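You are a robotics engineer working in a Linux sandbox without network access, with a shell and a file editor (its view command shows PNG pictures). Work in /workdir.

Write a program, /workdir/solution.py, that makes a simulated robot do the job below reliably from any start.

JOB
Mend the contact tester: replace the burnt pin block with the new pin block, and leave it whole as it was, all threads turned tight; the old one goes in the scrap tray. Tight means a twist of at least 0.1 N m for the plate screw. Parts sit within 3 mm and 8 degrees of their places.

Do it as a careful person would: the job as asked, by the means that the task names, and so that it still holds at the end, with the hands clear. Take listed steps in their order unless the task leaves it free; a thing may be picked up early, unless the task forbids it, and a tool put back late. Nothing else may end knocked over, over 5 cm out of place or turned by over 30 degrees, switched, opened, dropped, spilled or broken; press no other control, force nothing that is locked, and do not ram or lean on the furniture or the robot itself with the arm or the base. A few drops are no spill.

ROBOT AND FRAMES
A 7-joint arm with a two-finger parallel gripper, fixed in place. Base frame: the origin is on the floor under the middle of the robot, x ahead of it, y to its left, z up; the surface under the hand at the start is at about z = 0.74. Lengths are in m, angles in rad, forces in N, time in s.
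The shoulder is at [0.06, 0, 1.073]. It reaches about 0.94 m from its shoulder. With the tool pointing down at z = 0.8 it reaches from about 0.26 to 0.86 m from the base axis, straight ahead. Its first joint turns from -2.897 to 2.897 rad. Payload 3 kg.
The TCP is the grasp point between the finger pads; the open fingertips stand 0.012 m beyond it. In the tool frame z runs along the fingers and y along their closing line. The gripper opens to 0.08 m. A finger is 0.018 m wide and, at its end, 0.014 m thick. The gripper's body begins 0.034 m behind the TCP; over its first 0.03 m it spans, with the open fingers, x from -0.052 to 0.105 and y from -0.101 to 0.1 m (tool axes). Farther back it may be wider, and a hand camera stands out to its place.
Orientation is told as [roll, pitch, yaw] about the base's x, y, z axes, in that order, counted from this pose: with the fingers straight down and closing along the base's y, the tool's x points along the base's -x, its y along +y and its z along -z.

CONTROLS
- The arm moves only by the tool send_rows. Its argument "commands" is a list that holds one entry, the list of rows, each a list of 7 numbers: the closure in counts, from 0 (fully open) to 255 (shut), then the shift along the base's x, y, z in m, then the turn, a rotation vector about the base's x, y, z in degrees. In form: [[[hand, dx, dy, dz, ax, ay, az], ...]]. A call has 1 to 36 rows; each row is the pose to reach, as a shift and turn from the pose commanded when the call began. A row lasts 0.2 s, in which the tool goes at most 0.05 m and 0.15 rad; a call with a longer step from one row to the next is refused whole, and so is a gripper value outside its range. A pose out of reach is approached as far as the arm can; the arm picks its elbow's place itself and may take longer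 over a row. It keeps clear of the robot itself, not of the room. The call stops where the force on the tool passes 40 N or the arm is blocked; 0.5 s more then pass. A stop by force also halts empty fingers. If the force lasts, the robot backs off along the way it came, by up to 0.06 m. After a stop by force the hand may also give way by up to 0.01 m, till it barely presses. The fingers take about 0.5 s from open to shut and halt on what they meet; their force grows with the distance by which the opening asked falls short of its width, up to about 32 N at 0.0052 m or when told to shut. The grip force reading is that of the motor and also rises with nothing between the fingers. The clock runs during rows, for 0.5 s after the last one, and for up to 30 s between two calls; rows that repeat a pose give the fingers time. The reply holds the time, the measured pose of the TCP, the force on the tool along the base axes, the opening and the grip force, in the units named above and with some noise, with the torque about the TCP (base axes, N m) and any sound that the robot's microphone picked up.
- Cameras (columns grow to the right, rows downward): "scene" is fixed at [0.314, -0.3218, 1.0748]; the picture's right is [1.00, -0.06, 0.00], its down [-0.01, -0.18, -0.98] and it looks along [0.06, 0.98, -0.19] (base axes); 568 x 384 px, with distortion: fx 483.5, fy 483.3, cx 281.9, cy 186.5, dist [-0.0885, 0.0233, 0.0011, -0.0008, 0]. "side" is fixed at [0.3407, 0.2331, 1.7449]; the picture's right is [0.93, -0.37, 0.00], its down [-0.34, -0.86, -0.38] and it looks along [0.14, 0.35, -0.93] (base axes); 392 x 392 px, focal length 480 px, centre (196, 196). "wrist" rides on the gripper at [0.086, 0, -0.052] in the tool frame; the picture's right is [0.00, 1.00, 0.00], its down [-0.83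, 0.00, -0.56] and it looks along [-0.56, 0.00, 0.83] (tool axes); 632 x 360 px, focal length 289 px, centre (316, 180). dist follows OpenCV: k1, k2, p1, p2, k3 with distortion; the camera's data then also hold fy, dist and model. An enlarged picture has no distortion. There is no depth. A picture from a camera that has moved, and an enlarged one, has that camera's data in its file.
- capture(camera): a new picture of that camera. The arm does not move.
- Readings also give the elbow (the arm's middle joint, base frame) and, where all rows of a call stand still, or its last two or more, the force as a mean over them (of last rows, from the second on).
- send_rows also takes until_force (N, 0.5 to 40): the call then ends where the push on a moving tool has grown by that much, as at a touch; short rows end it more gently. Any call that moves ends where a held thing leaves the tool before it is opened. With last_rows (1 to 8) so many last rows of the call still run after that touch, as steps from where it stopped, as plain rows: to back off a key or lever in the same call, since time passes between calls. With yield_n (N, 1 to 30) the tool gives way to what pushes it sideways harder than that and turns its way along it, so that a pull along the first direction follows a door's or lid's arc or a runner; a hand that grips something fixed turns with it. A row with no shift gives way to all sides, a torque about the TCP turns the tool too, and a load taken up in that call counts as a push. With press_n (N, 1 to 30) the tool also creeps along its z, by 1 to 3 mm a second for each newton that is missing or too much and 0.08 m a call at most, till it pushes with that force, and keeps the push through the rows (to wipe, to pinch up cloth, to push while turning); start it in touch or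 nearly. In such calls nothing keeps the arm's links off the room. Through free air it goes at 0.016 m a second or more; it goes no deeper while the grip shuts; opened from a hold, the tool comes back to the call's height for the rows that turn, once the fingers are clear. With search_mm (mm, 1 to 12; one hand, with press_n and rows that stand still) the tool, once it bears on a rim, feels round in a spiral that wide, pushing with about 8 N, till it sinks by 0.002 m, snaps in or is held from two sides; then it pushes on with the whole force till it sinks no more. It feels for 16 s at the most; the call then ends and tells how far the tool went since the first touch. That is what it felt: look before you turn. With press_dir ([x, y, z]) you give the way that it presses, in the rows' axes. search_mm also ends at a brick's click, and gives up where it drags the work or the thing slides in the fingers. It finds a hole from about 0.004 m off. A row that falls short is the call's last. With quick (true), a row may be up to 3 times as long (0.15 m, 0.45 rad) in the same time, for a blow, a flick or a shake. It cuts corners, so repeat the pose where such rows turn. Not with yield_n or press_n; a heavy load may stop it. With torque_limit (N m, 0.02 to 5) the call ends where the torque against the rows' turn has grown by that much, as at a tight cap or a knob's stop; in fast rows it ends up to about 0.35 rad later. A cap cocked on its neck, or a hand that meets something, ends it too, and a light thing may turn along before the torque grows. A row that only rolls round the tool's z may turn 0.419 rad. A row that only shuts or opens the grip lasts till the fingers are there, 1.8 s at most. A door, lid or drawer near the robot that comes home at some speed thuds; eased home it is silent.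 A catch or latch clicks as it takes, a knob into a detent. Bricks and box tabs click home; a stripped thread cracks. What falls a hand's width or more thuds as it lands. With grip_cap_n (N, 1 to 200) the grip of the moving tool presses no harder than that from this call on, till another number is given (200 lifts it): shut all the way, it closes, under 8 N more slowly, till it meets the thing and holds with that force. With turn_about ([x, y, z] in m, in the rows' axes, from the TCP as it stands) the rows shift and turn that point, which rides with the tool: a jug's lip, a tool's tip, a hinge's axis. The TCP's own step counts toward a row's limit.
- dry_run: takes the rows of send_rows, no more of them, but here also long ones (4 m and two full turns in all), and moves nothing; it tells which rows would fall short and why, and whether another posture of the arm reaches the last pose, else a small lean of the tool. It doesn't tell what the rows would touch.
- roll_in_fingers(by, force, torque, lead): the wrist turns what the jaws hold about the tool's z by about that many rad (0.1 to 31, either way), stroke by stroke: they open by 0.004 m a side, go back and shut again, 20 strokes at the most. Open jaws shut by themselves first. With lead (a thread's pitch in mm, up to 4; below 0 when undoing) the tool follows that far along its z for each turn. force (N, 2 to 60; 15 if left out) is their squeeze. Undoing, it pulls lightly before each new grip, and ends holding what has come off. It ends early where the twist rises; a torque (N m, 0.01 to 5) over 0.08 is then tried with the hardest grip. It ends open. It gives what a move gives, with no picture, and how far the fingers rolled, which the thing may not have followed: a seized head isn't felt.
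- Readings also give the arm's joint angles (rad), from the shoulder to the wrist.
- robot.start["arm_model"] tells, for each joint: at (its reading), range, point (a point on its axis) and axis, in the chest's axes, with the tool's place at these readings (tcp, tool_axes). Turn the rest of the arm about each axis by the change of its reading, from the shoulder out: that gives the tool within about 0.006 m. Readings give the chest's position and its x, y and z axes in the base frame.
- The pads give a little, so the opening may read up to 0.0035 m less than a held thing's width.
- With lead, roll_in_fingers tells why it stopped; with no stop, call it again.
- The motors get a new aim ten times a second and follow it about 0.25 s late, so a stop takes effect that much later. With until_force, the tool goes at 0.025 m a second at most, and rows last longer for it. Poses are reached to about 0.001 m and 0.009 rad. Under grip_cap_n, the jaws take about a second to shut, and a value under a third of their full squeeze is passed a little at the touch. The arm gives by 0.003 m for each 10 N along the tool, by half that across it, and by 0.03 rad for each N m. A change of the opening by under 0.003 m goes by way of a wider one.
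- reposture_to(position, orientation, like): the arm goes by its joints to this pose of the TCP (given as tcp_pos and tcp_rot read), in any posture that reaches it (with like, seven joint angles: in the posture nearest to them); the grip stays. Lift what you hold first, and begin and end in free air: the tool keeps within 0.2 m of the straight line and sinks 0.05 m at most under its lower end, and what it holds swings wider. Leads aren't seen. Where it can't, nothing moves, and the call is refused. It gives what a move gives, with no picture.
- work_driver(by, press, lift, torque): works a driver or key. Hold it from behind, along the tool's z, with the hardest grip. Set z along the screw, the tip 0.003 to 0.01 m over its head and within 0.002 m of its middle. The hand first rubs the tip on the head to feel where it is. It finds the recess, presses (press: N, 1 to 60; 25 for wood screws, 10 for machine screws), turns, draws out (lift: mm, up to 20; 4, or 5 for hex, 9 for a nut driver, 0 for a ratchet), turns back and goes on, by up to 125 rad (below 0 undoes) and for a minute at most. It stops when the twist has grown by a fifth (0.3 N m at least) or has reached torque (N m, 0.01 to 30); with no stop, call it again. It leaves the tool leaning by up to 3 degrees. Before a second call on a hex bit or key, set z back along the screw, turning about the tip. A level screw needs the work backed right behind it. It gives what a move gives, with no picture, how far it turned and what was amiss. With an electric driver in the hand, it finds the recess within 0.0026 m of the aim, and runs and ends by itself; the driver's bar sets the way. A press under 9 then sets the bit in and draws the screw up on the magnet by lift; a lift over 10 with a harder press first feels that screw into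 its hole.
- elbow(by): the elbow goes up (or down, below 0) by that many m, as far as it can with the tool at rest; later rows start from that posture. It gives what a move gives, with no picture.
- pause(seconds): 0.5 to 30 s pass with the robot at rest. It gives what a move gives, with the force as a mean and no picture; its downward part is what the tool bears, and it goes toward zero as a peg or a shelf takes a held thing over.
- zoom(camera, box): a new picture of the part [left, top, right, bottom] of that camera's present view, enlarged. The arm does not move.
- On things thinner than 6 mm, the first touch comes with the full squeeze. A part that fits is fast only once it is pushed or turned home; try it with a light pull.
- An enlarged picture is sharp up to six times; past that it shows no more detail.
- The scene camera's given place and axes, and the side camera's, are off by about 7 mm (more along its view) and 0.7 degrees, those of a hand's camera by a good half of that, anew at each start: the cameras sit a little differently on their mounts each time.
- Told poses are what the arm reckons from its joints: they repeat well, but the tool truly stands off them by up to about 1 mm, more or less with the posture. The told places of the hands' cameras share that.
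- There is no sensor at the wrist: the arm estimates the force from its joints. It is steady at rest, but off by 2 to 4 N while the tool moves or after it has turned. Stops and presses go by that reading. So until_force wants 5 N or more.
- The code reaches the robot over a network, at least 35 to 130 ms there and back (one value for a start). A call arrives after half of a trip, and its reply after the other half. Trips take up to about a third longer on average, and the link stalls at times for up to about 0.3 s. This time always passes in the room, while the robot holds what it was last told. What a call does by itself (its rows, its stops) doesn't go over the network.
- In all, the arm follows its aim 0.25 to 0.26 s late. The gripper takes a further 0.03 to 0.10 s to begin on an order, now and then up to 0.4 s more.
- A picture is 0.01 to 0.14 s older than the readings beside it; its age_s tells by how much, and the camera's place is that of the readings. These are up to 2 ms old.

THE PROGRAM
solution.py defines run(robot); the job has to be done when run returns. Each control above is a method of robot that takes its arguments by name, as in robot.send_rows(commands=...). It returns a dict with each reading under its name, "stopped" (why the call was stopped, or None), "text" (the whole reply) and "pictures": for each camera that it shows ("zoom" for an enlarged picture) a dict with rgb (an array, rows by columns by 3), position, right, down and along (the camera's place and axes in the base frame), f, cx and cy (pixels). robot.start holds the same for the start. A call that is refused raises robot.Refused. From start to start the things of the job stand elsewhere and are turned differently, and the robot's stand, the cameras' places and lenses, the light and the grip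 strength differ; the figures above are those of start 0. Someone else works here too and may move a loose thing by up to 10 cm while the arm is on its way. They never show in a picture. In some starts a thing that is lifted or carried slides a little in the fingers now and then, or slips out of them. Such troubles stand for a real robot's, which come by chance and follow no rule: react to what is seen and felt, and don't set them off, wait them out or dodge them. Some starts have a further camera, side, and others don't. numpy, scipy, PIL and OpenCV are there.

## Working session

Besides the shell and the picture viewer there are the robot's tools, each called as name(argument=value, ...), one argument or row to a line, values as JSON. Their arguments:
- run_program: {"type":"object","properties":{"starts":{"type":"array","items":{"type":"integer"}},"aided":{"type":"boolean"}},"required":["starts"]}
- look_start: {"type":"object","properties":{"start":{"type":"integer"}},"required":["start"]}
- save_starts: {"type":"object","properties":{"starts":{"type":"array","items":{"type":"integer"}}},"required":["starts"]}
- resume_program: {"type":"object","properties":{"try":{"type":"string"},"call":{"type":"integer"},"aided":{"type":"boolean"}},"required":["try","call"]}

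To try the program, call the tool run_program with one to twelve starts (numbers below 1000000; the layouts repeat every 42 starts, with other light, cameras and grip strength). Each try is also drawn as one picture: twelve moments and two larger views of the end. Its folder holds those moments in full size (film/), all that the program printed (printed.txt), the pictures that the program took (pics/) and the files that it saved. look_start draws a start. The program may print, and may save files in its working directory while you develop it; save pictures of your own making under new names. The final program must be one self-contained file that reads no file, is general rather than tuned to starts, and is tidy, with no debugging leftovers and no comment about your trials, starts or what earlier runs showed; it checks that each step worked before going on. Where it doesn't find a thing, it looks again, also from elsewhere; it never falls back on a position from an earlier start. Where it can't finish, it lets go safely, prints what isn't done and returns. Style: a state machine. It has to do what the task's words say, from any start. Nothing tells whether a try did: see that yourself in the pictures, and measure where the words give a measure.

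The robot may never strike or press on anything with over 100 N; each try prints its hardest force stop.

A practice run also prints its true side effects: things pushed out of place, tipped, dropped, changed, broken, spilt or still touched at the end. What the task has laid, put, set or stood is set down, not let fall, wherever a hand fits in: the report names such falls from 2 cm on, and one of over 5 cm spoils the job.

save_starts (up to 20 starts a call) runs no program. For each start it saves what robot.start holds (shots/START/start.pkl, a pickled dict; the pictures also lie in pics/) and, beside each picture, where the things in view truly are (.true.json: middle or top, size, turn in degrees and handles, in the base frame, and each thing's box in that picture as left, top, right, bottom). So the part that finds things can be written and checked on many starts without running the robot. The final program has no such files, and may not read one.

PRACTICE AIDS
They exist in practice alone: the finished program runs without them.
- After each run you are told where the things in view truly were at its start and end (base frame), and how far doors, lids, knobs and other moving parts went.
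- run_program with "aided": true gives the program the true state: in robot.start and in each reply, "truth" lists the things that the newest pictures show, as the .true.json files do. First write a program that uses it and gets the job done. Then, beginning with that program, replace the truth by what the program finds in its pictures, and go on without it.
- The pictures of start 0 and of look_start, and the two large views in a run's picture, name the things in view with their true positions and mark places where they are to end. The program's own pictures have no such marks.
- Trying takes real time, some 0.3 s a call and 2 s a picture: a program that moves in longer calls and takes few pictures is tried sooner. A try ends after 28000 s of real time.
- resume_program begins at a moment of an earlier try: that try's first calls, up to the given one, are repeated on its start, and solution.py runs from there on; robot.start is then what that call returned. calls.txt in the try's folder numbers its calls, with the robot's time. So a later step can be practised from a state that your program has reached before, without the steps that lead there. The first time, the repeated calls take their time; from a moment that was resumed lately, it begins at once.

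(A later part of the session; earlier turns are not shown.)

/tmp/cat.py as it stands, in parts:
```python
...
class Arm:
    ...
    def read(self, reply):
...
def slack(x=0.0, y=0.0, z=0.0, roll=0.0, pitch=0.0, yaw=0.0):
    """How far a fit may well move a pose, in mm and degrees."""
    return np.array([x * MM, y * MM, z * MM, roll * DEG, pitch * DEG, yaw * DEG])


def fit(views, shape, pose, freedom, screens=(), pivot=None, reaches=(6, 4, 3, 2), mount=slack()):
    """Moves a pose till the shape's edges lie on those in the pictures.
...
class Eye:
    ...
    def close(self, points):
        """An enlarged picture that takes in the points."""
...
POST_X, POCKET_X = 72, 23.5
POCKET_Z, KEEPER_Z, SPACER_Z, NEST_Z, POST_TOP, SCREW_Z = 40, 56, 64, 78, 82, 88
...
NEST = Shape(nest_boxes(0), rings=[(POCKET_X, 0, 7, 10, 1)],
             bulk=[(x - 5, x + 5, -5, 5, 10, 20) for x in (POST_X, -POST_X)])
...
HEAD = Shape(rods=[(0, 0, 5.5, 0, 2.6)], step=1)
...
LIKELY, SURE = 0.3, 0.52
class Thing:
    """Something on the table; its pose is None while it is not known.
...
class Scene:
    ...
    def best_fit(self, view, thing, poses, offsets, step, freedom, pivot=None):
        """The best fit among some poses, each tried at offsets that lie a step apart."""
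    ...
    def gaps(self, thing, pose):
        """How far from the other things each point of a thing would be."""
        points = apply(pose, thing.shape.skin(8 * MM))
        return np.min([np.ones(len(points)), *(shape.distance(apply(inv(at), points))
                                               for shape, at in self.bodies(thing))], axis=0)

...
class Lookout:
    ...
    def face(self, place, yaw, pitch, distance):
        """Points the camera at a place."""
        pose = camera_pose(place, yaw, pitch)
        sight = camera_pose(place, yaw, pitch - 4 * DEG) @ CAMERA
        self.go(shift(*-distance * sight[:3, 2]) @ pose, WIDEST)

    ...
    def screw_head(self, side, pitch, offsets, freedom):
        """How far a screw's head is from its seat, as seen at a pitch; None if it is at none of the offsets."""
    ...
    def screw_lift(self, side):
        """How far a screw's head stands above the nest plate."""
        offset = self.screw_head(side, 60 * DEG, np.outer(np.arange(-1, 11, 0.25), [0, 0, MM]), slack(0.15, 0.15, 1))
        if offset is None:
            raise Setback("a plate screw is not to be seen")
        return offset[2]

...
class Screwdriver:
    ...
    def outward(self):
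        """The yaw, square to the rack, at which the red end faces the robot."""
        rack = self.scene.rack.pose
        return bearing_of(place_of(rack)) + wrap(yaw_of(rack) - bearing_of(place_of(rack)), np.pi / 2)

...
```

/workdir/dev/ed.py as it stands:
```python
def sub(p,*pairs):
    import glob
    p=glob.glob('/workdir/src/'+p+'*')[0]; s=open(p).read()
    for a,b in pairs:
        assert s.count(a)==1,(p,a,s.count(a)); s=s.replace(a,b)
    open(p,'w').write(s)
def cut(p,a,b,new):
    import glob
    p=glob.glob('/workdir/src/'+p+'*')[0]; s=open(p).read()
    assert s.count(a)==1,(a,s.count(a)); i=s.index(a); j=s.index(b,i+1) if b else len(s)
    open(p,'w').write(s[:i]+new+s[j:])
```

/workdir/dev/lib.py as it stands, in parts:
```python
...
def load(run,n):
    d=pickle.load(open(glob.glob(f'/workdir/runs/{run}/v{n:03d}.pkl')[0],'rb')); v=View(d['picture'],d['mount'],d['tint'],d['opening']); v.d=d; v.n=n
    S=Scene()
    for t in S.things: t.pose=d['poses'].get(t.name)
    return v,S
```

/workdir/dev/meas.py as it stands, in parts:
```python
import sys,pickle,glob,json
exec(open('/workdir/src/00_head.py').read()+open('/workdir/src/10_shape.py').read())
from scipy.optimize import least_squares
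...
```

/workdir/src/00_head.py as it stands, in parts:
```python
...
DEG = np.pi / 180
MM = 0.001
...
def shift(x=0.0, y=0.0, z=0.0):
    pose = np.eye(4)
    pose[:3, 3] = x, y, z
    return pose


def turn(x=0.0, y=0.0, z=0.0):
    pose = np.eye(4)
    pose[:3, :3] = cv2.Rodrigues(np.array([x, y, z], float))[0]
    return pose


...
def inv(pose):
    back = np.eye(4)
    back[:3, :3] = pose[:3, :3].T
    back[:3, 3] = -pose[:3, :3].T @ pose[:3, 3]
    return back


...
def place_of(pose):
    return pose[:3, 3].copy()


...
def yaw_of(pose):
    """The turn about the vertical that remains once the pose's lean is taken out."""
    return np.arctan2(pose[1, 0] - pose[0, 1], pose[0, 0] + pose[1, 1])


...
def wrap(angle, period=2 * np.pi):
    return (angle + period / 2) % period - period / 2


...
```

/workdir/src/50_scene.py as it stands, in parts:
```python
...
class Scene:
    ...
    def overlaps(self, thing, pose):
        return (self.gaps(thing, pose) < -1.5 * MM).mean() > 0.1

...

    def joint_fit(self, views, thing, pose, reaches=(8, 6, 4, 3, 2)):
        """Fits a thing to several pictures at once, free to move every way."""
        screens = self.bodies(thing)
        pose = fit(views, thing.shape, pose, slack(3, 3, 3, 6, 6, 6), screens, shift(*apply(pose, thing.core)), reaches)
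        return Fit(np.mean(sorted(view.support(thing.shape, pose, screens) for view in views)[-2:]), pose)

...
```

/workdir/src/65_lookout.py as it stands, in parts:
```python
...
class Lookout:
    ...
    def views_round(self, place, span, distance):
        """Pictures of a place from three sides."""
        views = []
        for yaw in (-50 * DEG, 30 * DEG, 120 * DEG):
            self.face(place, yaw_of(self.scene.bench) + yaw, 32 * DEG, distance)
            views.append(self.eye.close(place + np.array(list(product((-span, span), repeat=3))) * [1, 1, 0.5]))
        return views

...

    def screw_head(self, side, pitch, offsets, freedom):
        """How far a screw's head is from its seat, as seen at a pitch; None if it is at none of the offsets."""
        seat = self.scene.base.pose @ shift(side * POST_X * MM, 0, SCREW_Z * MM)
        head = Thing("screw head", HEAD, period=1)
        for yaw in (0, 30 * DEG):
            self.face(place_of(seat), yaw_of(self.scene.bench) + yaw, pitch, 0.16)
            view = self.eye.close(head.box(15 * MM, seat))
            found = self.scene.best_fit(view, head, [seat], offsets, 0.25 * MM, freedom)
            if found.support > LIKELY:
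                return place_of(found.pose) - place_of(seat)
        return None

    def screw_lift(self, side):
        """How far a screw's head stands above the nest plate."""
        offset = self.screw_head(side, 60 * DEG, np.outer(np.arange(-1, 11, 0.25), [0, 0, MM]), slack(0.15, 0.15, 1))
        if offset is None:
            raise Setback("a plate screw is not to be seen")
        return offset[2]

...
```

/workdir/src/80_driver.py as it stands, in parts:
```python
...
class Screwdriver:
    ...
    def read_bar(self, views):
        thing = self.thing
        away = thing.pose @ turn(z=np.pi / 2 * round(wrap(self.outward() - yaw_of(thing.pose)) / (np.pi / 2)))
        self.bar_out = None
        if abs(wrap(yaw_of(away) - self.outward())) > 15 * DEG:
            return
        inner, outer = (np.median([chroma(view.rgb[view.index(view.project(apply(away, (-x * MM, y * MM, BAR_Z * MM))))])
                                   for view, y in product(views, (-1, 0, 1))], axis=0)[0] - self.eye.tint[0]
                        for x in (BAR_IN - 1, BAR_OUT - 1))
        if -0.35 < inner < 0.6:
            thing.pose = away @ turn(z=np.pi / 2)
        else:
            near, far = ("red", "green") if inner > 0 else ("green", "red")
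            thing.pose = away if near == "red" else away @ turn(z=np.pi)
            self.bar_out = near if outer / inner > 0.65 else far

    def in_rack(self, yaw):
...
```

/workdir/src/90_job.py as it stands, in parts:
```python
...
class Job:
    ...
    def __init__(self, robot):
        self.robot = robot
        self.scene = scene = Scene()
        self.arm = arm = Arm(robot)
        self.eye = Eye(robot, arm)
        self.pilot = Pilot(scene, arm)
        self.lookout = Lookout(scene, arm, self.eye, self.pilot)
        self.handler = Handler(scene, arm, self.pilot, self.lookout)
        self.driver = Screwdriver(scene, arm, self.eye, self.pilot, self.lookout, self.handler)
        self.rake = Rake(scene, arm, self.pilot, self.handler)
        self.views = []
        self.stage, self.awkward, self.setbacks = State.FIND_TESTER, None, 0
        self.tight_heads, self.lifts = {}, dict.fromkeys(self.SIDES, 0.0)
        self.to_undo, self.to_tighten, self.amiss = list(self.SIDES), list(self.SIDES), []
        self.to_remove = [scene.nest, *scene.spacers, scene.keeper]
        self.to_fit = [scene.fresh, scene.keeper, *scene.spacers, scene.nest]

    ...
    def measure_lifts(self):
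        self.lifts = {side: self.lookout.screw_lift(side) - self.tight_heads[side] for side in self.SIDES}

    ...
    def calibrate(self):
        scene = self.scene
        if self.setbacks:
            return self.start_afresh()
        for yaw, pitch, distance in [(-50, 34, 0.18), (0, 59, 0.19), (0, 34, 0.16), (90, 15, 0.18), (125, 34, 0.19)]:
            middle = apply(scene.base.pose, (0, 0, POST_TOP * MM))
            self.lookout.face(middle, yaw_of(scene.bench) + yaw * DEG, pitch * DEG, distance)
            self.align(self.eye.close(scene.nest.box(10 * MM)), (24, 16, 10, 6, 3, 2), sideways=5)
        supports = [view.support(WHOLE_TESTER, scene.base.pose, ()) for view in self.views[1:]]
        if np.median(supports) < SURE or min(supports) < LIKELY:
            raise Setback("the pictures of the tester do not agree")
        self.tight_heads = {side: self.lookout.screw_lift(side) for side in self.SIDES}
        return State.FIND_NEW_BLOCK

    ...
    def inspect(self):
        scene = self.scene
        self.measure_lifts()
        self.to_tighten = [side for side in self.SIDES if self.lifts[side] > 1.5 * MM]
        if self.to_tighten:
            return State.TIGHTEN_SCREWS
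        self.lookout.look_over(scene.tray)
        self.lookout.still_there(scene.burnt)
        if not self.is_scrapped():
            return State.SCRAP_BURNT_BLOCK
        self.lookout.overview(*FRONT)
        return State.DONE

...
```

View /workdir/pics/a.png

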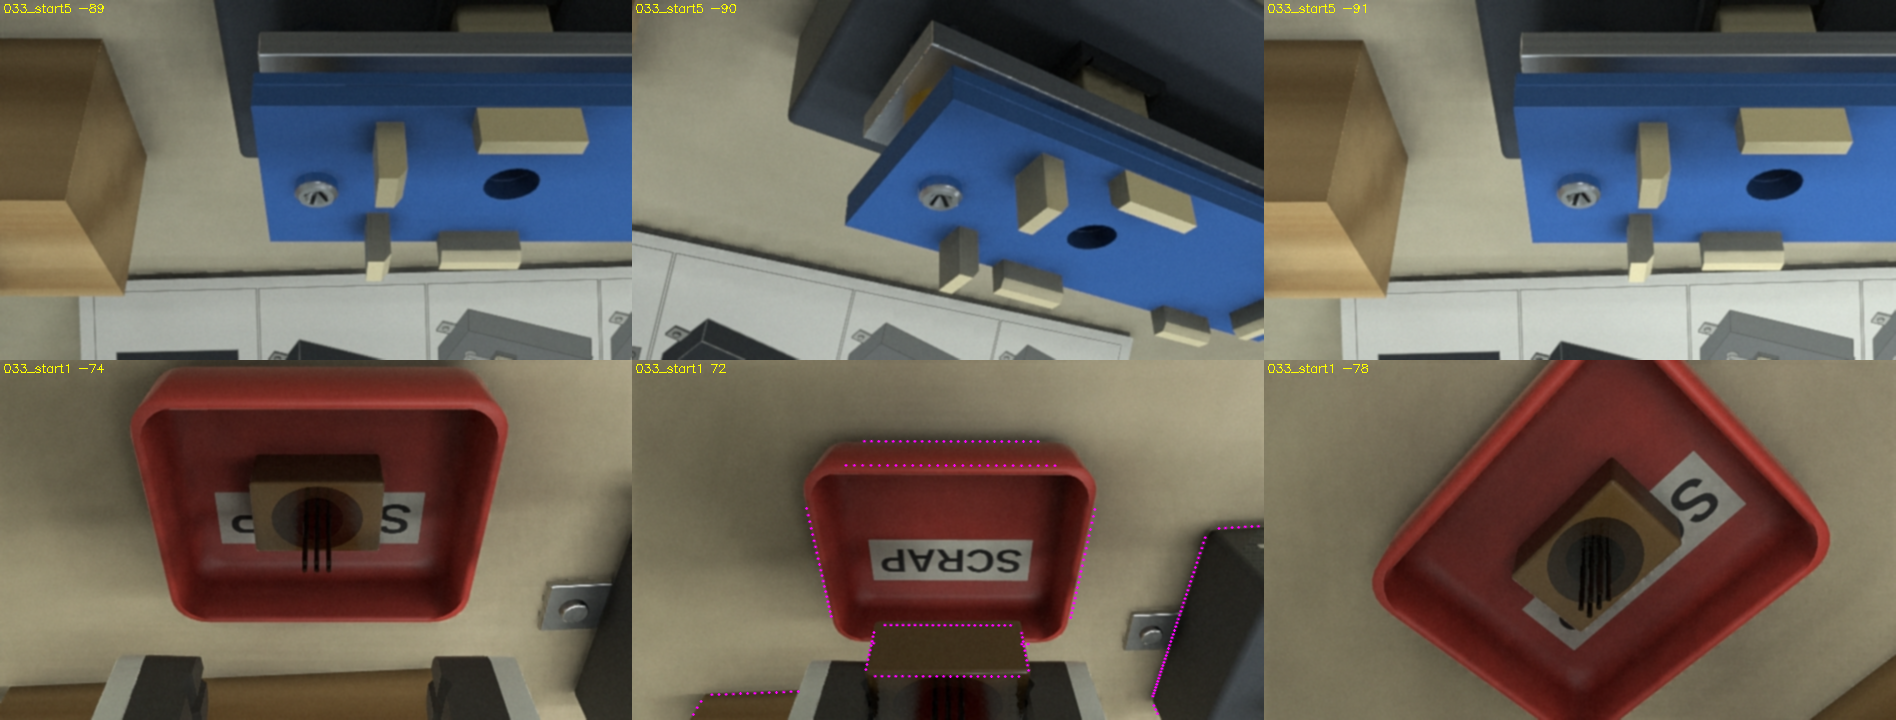

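```bash
cd /workdir/dev; cat > /tmp/e.py <<'EOF'
from ed import *
sub('50',('(self.gaps(thing, pose) < -1.5 * MM)','(self.gaps(thing, pose) < -3 * MM)'),
('''    def joint_fit(self''','''    def screw_seat(self, side):
        return self.base.pose @ shift(side * POST_X * MM, 0, SCREW_Z * MM)

    def screw_offset(self, view, side, offsets, freedom):
        """How far a screw's head is from its seat on the nest plate; None if it is at none of the offsets."""
        seat, nest = self.screw_seat(side), self.base.pose @ self.seats[self.nest]
        seat = fit([view], NEST, nest, slack(0.5, 0.5, 0.5, yaw=0.3), pivot=seat, reaches=(8, 5, 3, 2)) @ inv(nest) @ seat
        found = self.best_fit(view, Thing("screw head", HEAD), [seat], offsets, 0.25 * MM, freedom)
        return place_of(found.pose) - place_of(seat) if found.support > LIKELY else None

    def joint_fit(self'''))
cut('65','    def screw_head(self','    def screw_lift(','''    def screw_head(self, side, pitch, offsets, freedom):
        """Looks at a pitch for a screw's head. Gives its offset from its seat, or None."""
        seat = self.scene.screw_seat(side)
        for yaw in (0, 30 * DEG):
            self.face(place_of(seat), yaw_of(self.scene.bench) + yaw, pitch, 0.16)
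            offset = self.scene.screw_offset(self.eye.close(cube(place_of(seat), 20 * MM)), side, offsets, freedom)
            if offset is not None:
                return offset
        return None

''')
sub('65',('self.eye.close(place + np.array(list(product((-span, span), repeat=3))) * [1, 1, 0.5])','self.eye.close(cube(place, span))'))
open('/workdir/src/00_head.py','a').write('''def cube(middle, span):
    """The corners of a squat box round a place."""
    return middle + np.array(list(product((-span, span), repeat=3))) * [1, 1, 0.5]


''')
sub('80',('''        away = thing.pose @ turn(z=np.pi / 2 * round(wrap(self.outward() - yaw_of(thing.pose)) / (np.pi / 2)))
''','''        quarters = round(wrap(self.outward() - yaw_of(thing.pose)) / (np.pi / 2))
        away = thing.pose @ turn(z=quarters * np.pi / 2)
'''),('''        if -0.35 < inner < 0.6:
            thing.pose = away @ turn(z=np.pi / 2)
        else:
            near, far = ("red", "green") if inner > 0 else ("green", "red")
            thing.pose = away if near == "red" else away @ turn(z=np.pi)
            self.bar_out = near if outer / inner > 0.65 else far
''','''        if not -0.35 < inner < 0.6:
            near, far = ("red", "green") if inner > 0 else ("green", "red")
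            thing.pose = away if near == "red" else away @ turn(z=np.pi)
            self.bar_out = near if outer / inner > 0.65 else far
        elif quarters % 2 == 0:
            thing.pose = away @ turn(z=np.pi / 2)
'''))
EOF
PYTHONPATH=. python /tmp/e.py; tail -12 ../src/00_head.py; cat > t44.py <<'EOF'
from lib import *
import re
for run in sorted(glob.glob('/workdir/runs/03[23]_*')):
    log=open(run+'/log.txt').read(); o=[]
    for n,s,x,z in re.findall(r'FIT (\d+) screw head ([\d.]+) \[ *([-\d.]+) +[-\d.]+ +([-\d.]+)',log):
        v,S=load(os.path.basename(run),int(n))
        if v.pose[2,2]<-.8: continue
        bf=S.best_fit; sup=[]
        S.best_fit=lambda *a:(sup.append(bf(*a)),sup[-1])[1]
        r=S.screw_offset(v,np.sign(float(x)),np.outer(np.arange(-1, 11, 0.25), [0, 0, MM]), slack(0.25, 0.25, 1))
        o.append('%.1f/%s(%d,%d)'%(float(z)-88,'%.1f'%(r[2]/MM) if r is not None else None,float(s)*10,sup[0].support*10))
    print(run[-11:],*o)
EOF
timeout 500 python t44.py
```

```text
    return np.linspace(-span, span, 2 * count + 1) if count else np.zeros(1)


def grid(span_x, span_y, step):
    return np.array(list(product(spread(span_x, step), spread(span_y, step), [0.0])))


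def cube(middle, span):
    """The corners of a squat box round a place."""
    return middle + np.array(list(product((-span, span), repeat=3))) * [1, 1, 0.5]


032_start42 0.1/0.1(7,7) 0.3/0.2(7,7) 6.1/6.1(7,7) 6.1/6.1(7,7) 6.1/6.1(7,7) 6.1/6.0(7,7) 0.1/0.1(8,8) -0.2/0.0(7,8)
032_start43 -0.4/0.2(8,7) 0.4/0.1(7,7) 6.0/6.0(7,7) 6.7/5.9(7,7) 7.2/6.3(1,7) 6.3/6.4(7,7) 6.6/5.9(8,8) 0.3/0.4(7,7) 0.3/-0.2(8,8)
032_start44 0.0/0.1(7,6) 0.1/0.2(7,7) 6.3/6.2(7,7) 6.0/6.0(7,7) 6.2/6.0(6,6) 6.1/6.2(7,7) 0.0/-0.1(6,7) -0.1/-0.2(6,6)
032_start45 0.0/0.2(7,7) 0.0/0.2(8,7) 5.7/6.1(6,7) 5.2/6.0(4,6) 5.4/5.9(7,7) 5.7/6.3(6,6) -0.1/-0.0(7,7) -0.3/0.2(7,6)
032_start46 -0.1/0.2(6,5) 0.2/0.4(8,7) 6.0/6.1(6,7) 5.9/6.1(7,7) 6.3/6.1(6,7) 6.2/6.4(7,7) 0.0/0.0(7,7) -0.2/0.2(8,8)
032_start47 0.7/0.3(8,8) 1.1/0.2(8,8) 6.2/6.1(7,6) 6.7/5.9(7,7) 6.4/6.1(7,7) 6.9/6.0(5,7) 0.6/-0.0(8,8) 0.7/-0.1(6,7)
032_start48 0.1/0.2(6,7) 0.1/0.2(8,8) 6.1/6.2(7,7) 6.4/6.3(7,8) 6.2/6.0(7,7) 6.5/6.0(8,7) -0.1/0.0(8,6) -0.1/-0.0(7,8)
032_start49 0.3/0.2(7,7) 0.1/0.2(8,8) 6.3/6.0(7,6) 5.9/5.9(7,7)
032_start50 0.2/0.1(7,6) 0.2/0.2(8,8) 6.1/5.9(6,7) 6.0/6.0(7,7) 6.3/5.9(6,7) 6.3/5.9(7,6) 0.4/-0.1(7,7) 0.2/-0.2(7,7)
032_start51 0.2/0.2(8,8) 0.5/0.2(8,8) 6.1/6.1(6,6) 6.2/6.2(8,7) 6.7/5.8(6,6) 6.6/5.9(7,7) 0.3/-0.3(8,7) 0.4/-0.0(7,8)
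032_start52 0.2/0.2(7,6) 0.4/0.2(8,8) 6.1/5.8(4,6) 6.7/6.4(6,7)
032_start58 0.4/0.2(8,7) 0.0/0.3(8,8) 5.7/6.0(7,7) 6.0/6.0(7,7) 6.1/6.0(7,6) 6.0/5.9(7,7) 0.1/-0.1(8,7) 0.1/0.0(7,7)
/033_start0 0.2/0.2(8,7) 0.1/0.1(7,7) 6.5/6.1(7,7) 6.5/6.0(7,7) 6.0/5.6(7,6) 6.2/5.6(7,7) -0.1/-0.2(7,8) 0.3/-0.3(6,7)
/033_start1 0.9/0.3(8,8) 0.8/0.2(8,8) 6.6/6.0(7,7) 6.8/6.1(7,7)
033_start16 0.4/0.2(8,8) 0.1/0.2(7,7) 6.6/6.1(7,6) 6.4/6.3(6,7) 6.4/6.1(6,7) 6.6/6.0(5,7) 0.4/-0.0(8,8) 0.7/0.0(7,8)
033_start17 0.2/0.1(8,8) 0.3/0.1(7,7) 6.2/5.9(5,7) 5.9/6.0(6,6)
033_start18 0.5/0.1(8,6) 0.2/0.1(6,6) 6.4/6.3(6,5) 6.4/6.3(5,6)
/033_start2 0.4/0.1(6,6) 0.3/0.1(7,7) 6.3/6.3(0,5) 5.6/6.2(4,7) 5.7/5.6(5,6) 6.3/5.7(6,7) 5.7/5.4(7,7) 0.2/-0.4(5,7) 0.2/-0.2(7,8)
/033_start3 0.0/0.3(7,7) 0.1/0.2(7,8) 6.2/6.2(5,6) 6.3/6.1(7,6)
/033_start5 0.1/0.3(6,8) 0.3/0.1(7,7) 6.2/6.1(7,6) 6.4/6.1(7,7) 7.1/6.3(7,7) 7.4/6.3(7,7) 0.5/0.2(1,6) 0.4/0.0(2,6) 1.0/0.2(6,7) 0.9/0.3(6,8)
/033_start6 -0.1/0.2(7,7) 0.3/0.2(8,8) 6.1/6.1(6,6) 6.1/6.1(7,7) 6.1/5.7(6,5) 6.4/5.8(6,6) -0.1/-0.3(7,7) 0.0/-0.3(7,7)
/033_start7 0.4/0.3(8,8) 0.6/0.0(7,7) 6.1/6.0(6,6) 6.4/5.9(7,7)
/033_start8 -0.2/0.2(8,7) 0.3/0.1(6,7) 5.7/6.0(6,6) 5.8/5.7(6,7)
/033_start9 0.3/0.1(6,6) 0.4/0.2(6,7) 6.3/6.2(7,7) 6.3/5.8(7,6)
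```

```bash
cd /workdir/dev; cat > /tmp/e.py <<'EOF'
from ed import *
sub('65',('slack(0.15, 0.15, 1)','slack(0.25, 0.25, 1)'))
sub('90',('self.tight_heads, self.lifts = {}, dict.fromkeys(self.SIDES, 0.0)','self.lifts = dict.fromkeys(self.SIDES, 0.0)'),
('self.lookout.screw_lift(side) - self.tight_heads[side] for','self.lookout.screw_lift(side) for'),
('''        self.tight_heads = {side: self.lookout.screw_lift(side) for side in self.SIDES}
''',''),('self.lifts[side] > 1.5 * MM','self.lifts[side] > 1.2 * MM'))
EOF
PYTHONPATH=. python /tmp/e.py; cd ..; ./L 033_8 'SETB|RUN|RIGHT|STATE|CHOOSE|TRUE' | sed -n 18,45p; ./L 033_18 'SETB|RUN|RIGHT|STATE|CHOOSE|TRUE' | sed -n 18,50p; grep -B6 -m3 ' RUN' runs/033_start8/log.txt | grep PIC | cut -c1-20 | tr '\n' ' '; grep -B3 'RIGHT_WAY' runs/033_start18/log.txt | grep PIC | cut -c1-20
```

```text
 282.2 CHOOSE_GRASP (array([ 0., 0., 199.]), (-91.0), (35.0), 'w42 p14 a0 k0')
 314.5 CHOOSE_GRASP (array([ 0., 0., 199.]), (179.0), (7.0), 'w42 p14 a0 k0')
 361.5 SET_TO_DRIVE => STATE TAKE_APART cpu7.8
 365.4 CHOOSE_GRASP (array([-6. , 0. , 13.5]), (179.0), (0.0), 'w58 p14 a0 k0')
 388.8 SETBACK the nest plate is no longer in the fingers
 402.3 RUN ('HUNT 0.76', '[ -11.2 -180.7 -0.1] y6.9 l[ 0.1 -0.1]') cpu10.2
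 426.2 RIGHT_WAY_ROUND ('0.81', '[ -11.1 -180.9 0.1] y7.0 l[ 0. -0.1]')
 431.5 CHOOSE_GRASP (array([-6. , 0. , 13.5]), (179.0), (0.0), 'w58 p14 a0 k0')
 464.9 TAKE_APART => STATE SCRAP_BURNT_BLOCK cpu13.1
 464.9 CHOOSE_GRASP (array([-6. , 0. , 13.5]), (179.0), (0.0), 'w58 p14 a0 k0')
 498.9 PUT_TOGETHER => STATE CHECK_SCREWS cpu1.2
 504.1 TRUE head [ -27. -571.1 -690.3] t80 y130.0 [71.2 0.1 87.7] t0 y-116.0
 508.1 TRUE head [ -27. -571.1 -690.3] t79 y130.0 [71.2 0.1 87.7] t0 y-116.0
 508.1 CHECK_SCREWS => STATE FETCH_SCREW
 519.0 RUN ('HUNT 0.20', '[-35.2 37.9 99.4] y-12.3 l[118.9 -0.9]') cpu5.6
 538.3 RUN ('HUNT 0.37', '[ 77.4 2.7 111.9] y-17.9 l[ 75.8 -142.9]') cpu5.1
 557.0 RIGHT_WAY_ROUND ('0.39', '[ 77.6 3. 111.4] y-12.0 l[ 82.5 -137.5]')
 576.4 RIGHT_WAY_ROUND ('0.21', '[ -80.7 -116.3 2.8] y-27.8 l[ 76.8 -41.5]')
 593.6 RIGHT_WAY_ROUND ('0.18', '[ -83.1 -129.2 2.7] y151.8 l[-64.1 35.1]')
 615.1 RIGHT_WAY_ROUND ('0.15', '[-104.2 -116.6 0.6] y-22.6 l[-60.3 26.4]')
 636.4 RIGHT_WAY_ROUND ('0.19', '[216.5 -58.7 -0.3] y177.1 l[-69.6 2.9]')
 654.9 RIGHT_WAY_ROUND ('0.27', '[109.9 -30.3 2.2] y-178.0 l[-86.1 -3.4]')
 662.0 SETBACK the fallen screw is not to be seen
 674.3 RUN ('HUNT 0.23', '[-41.9 40.3 95.9] y19.6 l[121.6 -2.3]') cpu5.2
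 693.1 RUN ('HUNT 0.38', '[ 79.2 4.3 112.6] y-13.0 l[ 82. -126.]') cpu7.0
 714.0 RIGHT_WAY_ROUND ('0.45', '[ 78.1 4. 113.5] y-13.3 l[ 84.2 -130.1]')
 738.0 RIGHT_WAY_ROUND ('0.23', '[-103.6 -145. 4.4] y-31.8 l[-65.5 41.5]')
 757.6 RIGHT_WAY_ROUND ('0.17', '[-117.2 -135.1 0.8] y-108.0 l[23.8 70. ]')
 273.6 SETBACK the nest plate is no longer in the fingers
 287.1 RUN ('HUNT 0.47', '[ -0.8 -97.2 -3. ] y2.1 l[-6.8 0.2]') cpu9.6
 310.3 RIGHT_WAY_ROUND ('0.73', '[ -0.3 -95.6 0. ] y1.8 l[ 0.4 -0.3]')
 315.3 SETBACK there is no way to handle the nest plate as it is
 335.1 CHOOSE_GRASP (array([ 0., 0., 199.]), (179.0), (11.0), 'w42 p14 a0 k0')
 409.6 RAKE_PART => STATE STOW_RAKE cpu63.9
 447.4 RIGHT_WAY_ROUND ('0.72', '[ 0.4 -125.7 0. ] y0.8 l[ 0.2 -0.3]')
 447.4 STOW_RAKE => STATE TAKE_APART cpu1.1
 452.4 CHOOSE_GRASP (array([-6. , 0. , 13.5]), (179.0), (0.0), 'w58 p14 a0 k0')
 484.3 TAKE_APART => STATE SCRAP_BURNT_BLOCK cpu1.2
 484.3 CHOOSE_GRASP (array([-6. , 0. , 13.5]), (179.0), (0.0), 'w58 p14 a0 k0')
 519.7 PUT_TOGETHER => STATE CHECK_SCREWS cpu1.0
 525.0 TRUE head [-61.4 -8.6 96.9] t44 y172.0 [72.3 -1.2 87.9] t0 y98.0
 529.2 TRUE head [-61.4 -8.6 96.9] t44 y172.0 [72.3 -1.2 87.9] t0 y98.0
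 529.2 CHECK_SCREWS => STATE FETCH_SCREW
 540.0 RUN ('HUNT 0.00', 'None') cpu5.5
 559.1 RUN ('HUNT 0.36', '[ 77.1 3.1 111.4] y-26.9 l[ 91.1 -133.7]') cpu5.4
 579.4 RIGHT_WAY_ROUND ('0.33', '[ 77. 3. 111.9] y-26.1 l[ 92.6 -133.8]')
 598.5 RIGHT_WAY_ROUND ('0.36', '[-117.5 196.6 3.8] y-83.4 l[ 9.7 -82.9]')
 598.5 SETBACK there is no way to handle the fallen screw as it is
 607.7 CHOOSE_GRASP (array([ 0., 0., 199.]), (179.0), (11.0), 'w42 p14 a0 k0')
 624.6 SETBACK there is no way to get at the fallen screw
 624.6 SETBACK there is no way to get at the fallen screw
 624.6 SETBACK there is no way to get at the fallen screw
 624.6 SETBACK there is no way to get at the fallen screw
 624.6 SETBACK there is no way to get at the fallen screw
 398.5 PIC 44 f318 b  402.3 PIC 45 f317 b  515.2 PIC 60 f620 b  519.0 PIC 61 f620 b  534.4 PIC 63 f623 b  538.3 PIC 64 f620 b   55.0 PIC 17 f689 b
 310.3 PIC 40 f344 b
 447.4 PIC 47 f341 b
 579.4 PIC 66 f650 b
 598.5 PIC 72 f918 b
```

```bash
cd /workdir; ls; cat build.sh; wc -l src/*.py; cat src/00_head.py src/10_shape.py src/20_hand.py
```

```text
L
M
build.sh
dev
mont.py
pics
runs
shots
solution.py
src
start0
summ.py
#!/bin/bash
cd /workdir; cat src/*.py > solution.py; [ "$1" = final ] || cat dev/wrap.py $1 >> solution.py
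cd /tmp && python -c "exec(open('/workdir/solution.py').read())" && echo built
   127 src/00_head.py
   137 src/10_shape.py
   170 src/20_hand.py
   251 src/30_view.py
   155 src/40_things.py
   225 src/50_scene.py
   156 src/60_pilot.py
   180 src/65_lookout.py
   138 src/70_handler.py
   269 src/80_driver.py
   314 src/90_job.py
  2122 total
"""Mend the contact tester: swap its burnt pin block for the new one.

The job runs as a state machine (class Job). Things are located by fitting their edges in
the wrist camera's pictures. A pose is a 4 x 4 matrix in the base frame, lengths are in m.
"""
from collections import namedtuple
from contextlib import suppress
from enum import Enum
from functools import cached_property, lru_cache
from itertools import islice, product

import cv2
import numpy as np
from scipy.spatial.transform import Rotation

DEG = np.pi / 180
MM = 0.001
TABLE = 0.74
SHOULDER = np.array([0.06, 0.0, 1.073])
REACH, WIDEST = 0.94, 0.08


class Setback(Exception):
    """A step did not have the result it should have."""


class Awkward(Setback):
    """A thing lies, or sits in the fingers, so that the hand cannot bring it to its place."""

    def __init__(self, thing):
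        super().__init__(f"there is no way to handle the {thing.name} as it is")
        self.thing = thing


# ---------------------------------------------------------------- poses

def shift(x=0.0, y=0.0, z=0.0):
    pose = np.eye(4)
    pose[:3, 3] = x, y, z
    return pose


def turn(x=0.0, y=0.0, z=0.0):
    pose = np.eye(4)
    pose[:3, :3] = cv2.Rodrigues(np.array([x, y, z], float))[0]
    return pose


def flat(x, y, z, yaw):
    return shift(x, y, z) @ turn(z=yaw)


def nudge(six):
    return shift(*six[:3]) @ turn(*six[3:6])


def inv(pose):
    back = np.eye(4)
    back[:3, :3] = pose[:3, :3].T
    back[:3, 3] = -pose[:3, :3].T @ pose[:3, 3]
    return back


def apply(pose, points):
    return np.asarray(points, float) @ pose[:3, :3].T + pose[:3, 3]


def place_of(pose):
    return pose[:3, 3].copy()


def moved_to(pose, place):
    return shift(*(place - place_of(pose))) @ pose


def raised(pose, height):
    return shift(z=height) @ pose


def swung(pose, about, yaw):
    return flat(*about, yaw) @ shift(*-about) @ pose


def rotvec(pose):
    return Rotation.from_matrix(pose[:3, :3]).as_rotvec()


def yaw_of(pose):
    """The turn about the vertical that remains once the pose's lean is taken out."""
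    return np.arctan2(pose[1, 0] - pose[0, 1], pose[0, 0] + pose[1, 1])


def tilt_of(pose):
    return np.arccos(np.clip(pose[2, 2], -1, 1))


def bearing_of(place):
    return np.arctan2(place[1] - SHOULDER[1], place[0] - SHOULDER[0])


def wrap(angle, period=2 * np.pi):
    return (angle + period / 2) % period - period / 2


def norm(vectors):
    return np.linalg.norm(vectors, axis=-1)


def unit(vectors):
    return vectors / (norm(vectors)[..., None] + 1e-12)


def spread(span, step):
    """Evenly spaced values from -span to span, with zero among them."""
    count = int(np.ceil(span / step - 1e-9))
    return np.linspace(-span, span, 2 * count + 1) if count else np.zeros(1)


def grid(span_x, span_y, step):
    return np.array(list(product(spread(span_x, step), spread(span_y, step), [0.0])))


def cube(middle, span):
    """The corners of a squat box round a place."""
    return middle + np.array(list(product((-span, span), repeat=3))) * [1, 1, 0.5]


# ---------------------------------------------------------------- shapes

class Shape:
    """A rigid thing, given in mm.

    boxes: (x0, x1, y0, y1, z0, z1), then the radii of the level and the upright edges, if any;
    rods: upright (x, y, radius, z0, z1);
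    rings: rims of holes (x, y, radius, z, +1 if seen from above or -1 if from below);
    lines: level edges (x0, y0, x1, y1, z, +1 or -1 likewise), with a wall's face to their right;
    bulk: boxes (x0, x1, y0, y1, z0, z1) that take up room but show no edges.
    """

    def __init__(self, boxes=(), rods=(), rings=(), lines=(), bulk=(), step=2.5):
        self.boxes = np.array([(*box, 0, 0)[:8] for box in boxes], float).reshape(-1, 8) * MM
        self.rods = np.array(rods, float).reshape(-1, 5) * MM
        self.solids = np.vstack([self.boxes[:, :6], np.array(bulk, float).reshape(-1, 6) * MM])
        self.step = step * MM
        self.hulls = np.array([*self.solids, *[(x - r, x + r, y - r, y + r, z0, z1)
                                               for x, y, r, z0, z1 in self.rods]])
        self.low, self.high = self.hulls[:, 0::2].min(0), self.hulls[:, 1::2].max(0)
        self.middle, self.radius = (self.low + self.high) / 2, norm(self.high - self.low) / 2
        self.corners = np.array(list(product(*zip(self.low, self.high))))
        rings = np.array(rings, float).reshape(-1, 5) * [MM, MM, MM, MM, 1]
        lines = np.array(lines, float).reshape(-1, 6) * [MM, MM, MM, MM, MM, 1]
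        self.holes = np.unique(rings[:, :2], axis=0)
        self.rims = np.array([*self._box_rims(), *self._round_rims(rings),
                               *self._line_rims(lines)]).reshape(-1, 13)
        self._flanks = np.array([(x, y, z, side * radius) for x, y, radius, z0, z1 in self.rods
                                 for z in self._along(z0, z1) for side in (1, -1)]).reshape(-1, 4)

    # A rim sample is its place, its direction, the normals of its two faces and its radius.

    def _along(self, start, end):
        count = max(2, int(np.linalg.norm(end - start) / self.step))
        return np.linspace(start, end, count + 2)[1:-1]

    def _box_rims(self):
        axes = np.eye(3)
        for box, a in product(self.boxes, range(3)):
            radius, corner = box[6:] if a < 2 else box[:5:-1]
            ends = box[:6].reshape(3, 2) + np.outer(np.where(axes[a], corner, radius), [1, -1])
            b, c = (a + 1) % 3, (a + 2) % 3
            for along, i, j in product(self._along(*ends[a]), (0, 1), (0, 1)):
                point = axes[a] * along + axes[b] * ends[b, i] + axes[c] * ends[c, j]
                yield [*point, *axes[a], *axes[b] * (2 * i - 1), *axes[c] * (2 * j - 1), radius]

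    def _round_rims(self, rings):
        circles = [(*ring, 0) for ring in rings]
        for x, y, radius, z0, z1 in self.rods:
            circles += [(x, y, radius, z0, -1, 1), (x, y, radius, z1, 1, 1)]
        for x, y, radius, z, facing, outer in circles:
            count = max(16, int(2 * np.pi * radius / self.step))
            for angle in np.arange(count) * 2 * np.pi / count:
                c, s = np.cos(angle), np.sin(angle)
                yield [x + radius * c, y + radius * s, z, -s, c, 0,
                       0, 0, facing, c * outer, s * outer, 0, 0]

    def _line_rims(self, lines):
        for x0, y0, x1, y1, z, facing in lines:
            c, s = unit(np.array([x1 - x0, y1 - y0]))
            for point in self._along(np.array([x0, y0, z]), np.array([x1, y1, z])):
                yield [*point, c, s, 0, 0, 0, facing, s, -c, 0, 0]

    def edges(self, eye):
        """The points and directions of the edges that face the eye."""
        point, tangent, one, two, radius = np.split(self.rims, [3, 6, 9, 12], axis=1)
        sight = unit(eye - point)
        sees_one, sees_two = (sight * one).sum(1) > 0.02, (sight * two).sum(1) > 0.02
        inner = sees_one & sees_two
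        outward = unit(np.cross(tangent, sight))
        outward *= np.sign((outward * (one + two)).sum(1))[:, None]
        outward[inner] = unit(one + two)[inner]
        sharp = (sees_one | sees_two) & ~(inner & (radius[:, 0] > 1.5 * MM))
        toward = (eye - self._flanks[:, :3]) * [1, 1, 0]
        size = self._flanks[:, 3:]
        near = np.clip(np.abs(size) / (norm(toward)[:, None] + 1e-9), 0, 1)
        across = np.cross([0, 0, 1.0], unit(toward)) * np.sqrt(1 - near ** 2)
        flank = self._flanks[:, :3] + size * across + np.abs(size) * near * unit(toward)
        flank = flank[near[:, 0] < 1]
        return (np.vstack([(point + radius * outward)[sharp], flank]),
                np.vstack([tangent[sharp], np.tile([0, 0, 1.0], (len(flank), 1))]))

    def hides(self, eye, points, grow):
        """Which of the points lie behind this shape, seen from the eye."""
        ray = eye - points
        ray = np.where(np.abs(ray) < 1e-9, 1e-9, ray)

        def crosses(low, high):
            one, two = (low - points) / ray, (high - points) / ray
            enter, leave = np.minimum(one, two).max(1), np.maximum(one, two).min(1)
            return (enter < leave) & (leave > 0) & (enter < 1)

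        hidden = np.zeros(len(points), bool)
        if not crosses(self.low - grow, self.high + grow).any():
            return hidden
        for box in self.boxes:
            margin = grow - 0.45 * box[7]
            hidden |= crosses(box[0:6:2] - margin, box[1:6:2] + margin)
        for x, y, radius, z0, z1 in self.rods:
            offset = points[:, :2] - [x, y]
            a, b = (ray[:, :2] ** 2).sum(1), (ray[:, :2] * offset).sum(1)
            square = b * b - a * ((offset ** 2).sum(1) - (radius + grow) ** 2)
            root = np.sqrt(np.maximum(square, 0))
            ends = (np.array([[z0 - grow], [z1 + grow]]) - points[:, 2]) / ray[:, 2]
            enter = np.maximum((-b - root) / a, ends.min(0))
            leave = np.minimum((-b + root) / a, ends.max(0))
            hidden |= (square > 0) & (enter < leave) & (leave > 0) & (enter < 1)
        return hidden

    def distance(self, points):
        """How far each point is from the shape; zero or less inside it."""
        nearest = np.full(len(points), np.inf)
        for box in self.solids:
            outside = np.maximum(box[0::2] - points, points - box[1::2])
            nearest = np.minimum(nearest, norm(np.maximum(outside, 0)) + np.minimum(outside.max(1), 0))
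        for x, y, radius, z0, z1 in self.rods:
            outside = np.column_stack([norm(points[:, :2] - [x, y]) - radius,
                                       np.maximum(z0 - points[:, 2], points[:, 2] - z1)])
            nearest = np.minimum(nearest, norm(np.maximum(outside, 0)) + np.minimum(outside.max(1), 0))
        return nearest

    @lru_cache(maxsize=None)
    def skin(self, spacing):
        """Points spread over the shape's surface."""
        def ticks(low, high):
            return np.linspace(low, high, int(np.ceil((high - low) / spacing)) + 1)

        points = []
        for box in self.solids:
            grid = np.array(list(product(*[ticks(*ends) for ends in box.reshape(3, 2)])))
            points += list(grid[((grid == box[0::2]) | (grid == box[1::2])).any(1)])
        for x, y, radius, z0, z1 in self.rods:
            points += [(x + radius * np.cos(arc / radius), y + radius * np.sin(arc / radius), z)
                       for arc, z in product(ticks(0, 2 * np.pi * radius), ticks(z0, z1))]
        return np.array(points)


# ---------------------------------------------------------------- the hand and its reach

DOWN = np.diag([-1.0, 1.0, -1.0, 1.0])
CAMERA_PITCH = 34.22 * DEG
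CAMERA_PLACE = np.array([0.0864, 0.0, -0.0517])
CAMERA = shift(*CAMERA_PLACE) @ turn(y=-CAMERA_PITCH) @ turn(z=90 * DEG)
PALM = Shape(rods=[(0, 0, 46, -150, -105)],
             bulk=[(-20, 20, -102, 102, -60, -35), (-28, 28, -102, 102, -105, -60), (-31, 31, -86, 0, -141, -105),
                   (-8, 8, 0, 100, -122, -105), (-52, -28, -16, 16, -81, -47), (76, 112, -14, 14, -84, -47),
                   (28, 90, -6, 6, -100, -68)])
WRIST = Shape(rods=[(0, 0, 55, -280, -150)])


@lru_cache(maxsize=None)
def fingers(opening_mm, room=0):
    inner = opening_mm / 2
    return Shape([(-half - room, half + room, *sorted([side * inner, side * (inner + thick + room)]), z0, z1)
                  for half, thick, z0, z1 in [(9, 14, -6, 12), (10, 21, -18, -6), (11, 27, -35, -18)]
                  for side in (1, -1)], step=50)


@lru_cache(maxsize=None)
def hand_spheres(opening_mm, room):
    """The hand as points in the tool frame, each with the room that it needs round it."""
    parts = [(fingers(opening_mm, room).skin(5 * MM), 0.0),
             (PALM.skin(10 * MM), 3.5 * MM), (WRIST.skin(20 * MM), 12 * MM)]
    return (np.vstack([points for points, _ in parts]),
            np.concatenate([np.full(len(points), need) for points, need in parts]))


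def hand_pose(place, yaw, tilt=0.0):
    """Fingers down, camera behind as seen along the yaw; a tilt points the fingers ahead."""
    return flat(*place, yaw) @ turn(y=-tilt) @ DOWN


def camera_pose(place, yaw, pitch):
    """The hand pose that puts the camera at a place, looking ahead by pitch from straight down."""
    return hand_pose(place, yaw, pitch - CAMERA_PITCH) @ shift(*-CAMERA_PLACE)


def hand_yaw(pose):
    """The hand's yaw, counted the way round that the last joint can turn."""
    middle = bearing_of(place_of(pose)) + 45 * DEG
    return middle + wrap(yaw_of(pose @ DOWN) - middle)


def in_reach(pose, spare=0.0):
    shoulder = apply(inv(pose), SHOULDER) + [0, 0, 0.207]
    stretch = np.hypot(norm(shoulder[:2]) - 0.088, shoulder[2])
    twist = hand_yaw(pose) - bearing_of(place_of(pose))
    return 0.24 < stretch < 0.7175 - spare and -100 * DEG < twist < 190 * DEG


def drawn_in(pose, distance):
    bearing = bearing_of(place_of(pose))
    return shift(-distance * np.cos(bearing), -distance * np.sin(bearing)) @ pose


def between(start, end, fractions):
    """Poses on the straight way from one hand pose to another."""
    def split(pose):
        yaw = hand_yaw(pose)
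        return np.array([*place_of(pose), yaw, *rotvec(turn(z=-yaw) @ pose @ DOWN)])

    first, last = split(start), split(end)
    return [flat(*mix[:4]) @ turn(*mix[4:]) @ DOWN for mix in first + np.outer(fractions, last - first)]


def steps_between(start, end, stride, swing):
    middle = between(start, end, [0.5])[0]
    angle = norm(rotvec(inv(start) @ middle)) + norm(rotvec(inv(middle) @ end))
    return max(1, int(np.ceil(max(norm(place_of(end) - place_of(start)) / stride, angle / swing))))


class Arm:
    """Moves the arm, keeps its latest readings and carries the held thing's pose along."""

    ROW_TIME, MOST_ROWS = 0.2, 36
    RISE, SINK, CREEP = 0.025, 0.015, 0.004

    def __init__(self, robot):
        self.robot = robot
        self.held, self.hold = None, None
        self.bias = self.lag = np.eye(4)
        self.read(robot.start)
        self.gap = self.opening

    def read(self, reply):
        turned = Rotation.from_euler("xyz", reply["tcp_rot"]).as_rotvec()
        self.told = shift(*reply["tcp_pos"]) @ turn(*turned) @ DOWN
        self.force = np.array(reply["ft_force"], float)
        self.twist = reply["wrist_torque"][2]
        self.opening, self.clock = reply["opening"], reply["time_s"]
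        self.stopped = reply.get("stopped")
        self.reckon(self.bias @ self.told)

    def reckon(self, pose):
        """Takes this as the hand's pose, and counts later readings from it."""
        self.pose, self.bias = pose, pose @ inv(self.told)
        if self.held:
            self.held.pose = pose @ self.hold

    @property
    def aim(self):
        """The pose that the motors were last given; the hand lags a little behind it."""
        return self.pose @ self.lag

    def miss(self, pose):
        """How far the hand is from a pose; a turn counts as it would 0.1 m from the fingers."""
        return norm(place_of(pose) - place_of(self.pose)) + 0.1 * norm(rotvec(inv(pose) @ self.pose))

    def send(self, poses, **options):
        """Runs through the poses, one to a row. Tells whether nothing stopped it."""
        closure = round(255 * (1 - np.clip(self.gap / WIDEST, 0, 1)))
        for first in range(0, len(poses), self.MOST_ROWS):
            some, aim = poses[first:first + self.MOST_ROWS], self.aim
            rows = [[closure, *(place_of(pose) - place_of(aim)).tolist(), *(rotvec(pose @ inv(aim)) / DEG).tolist()]
                    for pose in some]
            self.read(self.robot.send_rows(commands=[rows], **options))
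            arrived = not self.stopped and "press_n" not in options and self.miss(some[-1]) < 1.6 * MM
            self.lag = inv(self.pose) @ between(self.pose, some[-1], [0.75 * arrived])[0]
            if self.held and self.opening < self.gap + 1.5 * MM:
                lost, self.held = self.held, None
                lost.lose()
                self.grip(self.gap + 7 * MM)
                raise Setback(f"the {lost.name} is no longer in the fingers")
            if self.stopped:
                return False
        return True

    def follow(self, waypoints, speed):
        """Goes through free air from waypoint to waypoint, starting and ending each leg gently."""
        poses = [self.aim]
        for end in waypoints:
            count = steps_between(poses[-1], end, speed * self.ROW_TIME, 0.12)
            pace = np.cumsum([0.5] + [1] * (count - 1) + [0.4, 0.1])
            poses += between(poses[-1], end, pace / pace[-1])
        if not self.send(poses[1:]) or self.miss(waypoints[-1]) > 8 * MM:
            raise Setback(f"the hand did not arrive ({self.stopped or 'it fell short'})")

    def settle(self, pose):
        """Takes up a pose close by with care."""
        for _ in range(2):
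            if self.miss(pose) > 1.3 * MM:
                self.follow([pose], 0.03)

    def feel(self, end, force=10, creep=4 * MM):
        """Goes slowly to a pose, slower still at the end, or as far as a firm touch."""
        rest, rising = self.force, end[2, 3] > self.pose[2, 3] + 5 * MM
        for _ in range(6):
            before, way = self.miss(end), norm(place_of(end) - place_of(self.pose))
            poses = [self.aim]
            brake = between(self.pose, end, [1 - creep / max(way, creep, 1e-9)])[0]
            for stop, speed in [(brake, self.RISE if rising else self.SINK), (end, self.CREEP)]:
                count = steps_between(poses[-1], stop, speed * self.ROW_TIME, 0.1)
                poses += between(poses[-1], stop, np.arange(1, count + 1) / count)
            if self.send(poses[1:], until_force=force):
                return True
            if norm(self.force - rest) > 0.8 * force or before - self.miss(end) < 0.2 * MM:
                break
        return False

    def grip(self, gap):
        self.gap = gap
        self.send([self.aim] * 2)

    def press(self, force, rows):
        return self.send([self.aim] * rows, press_n=force, press_dir=[0, 0, -1])
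```

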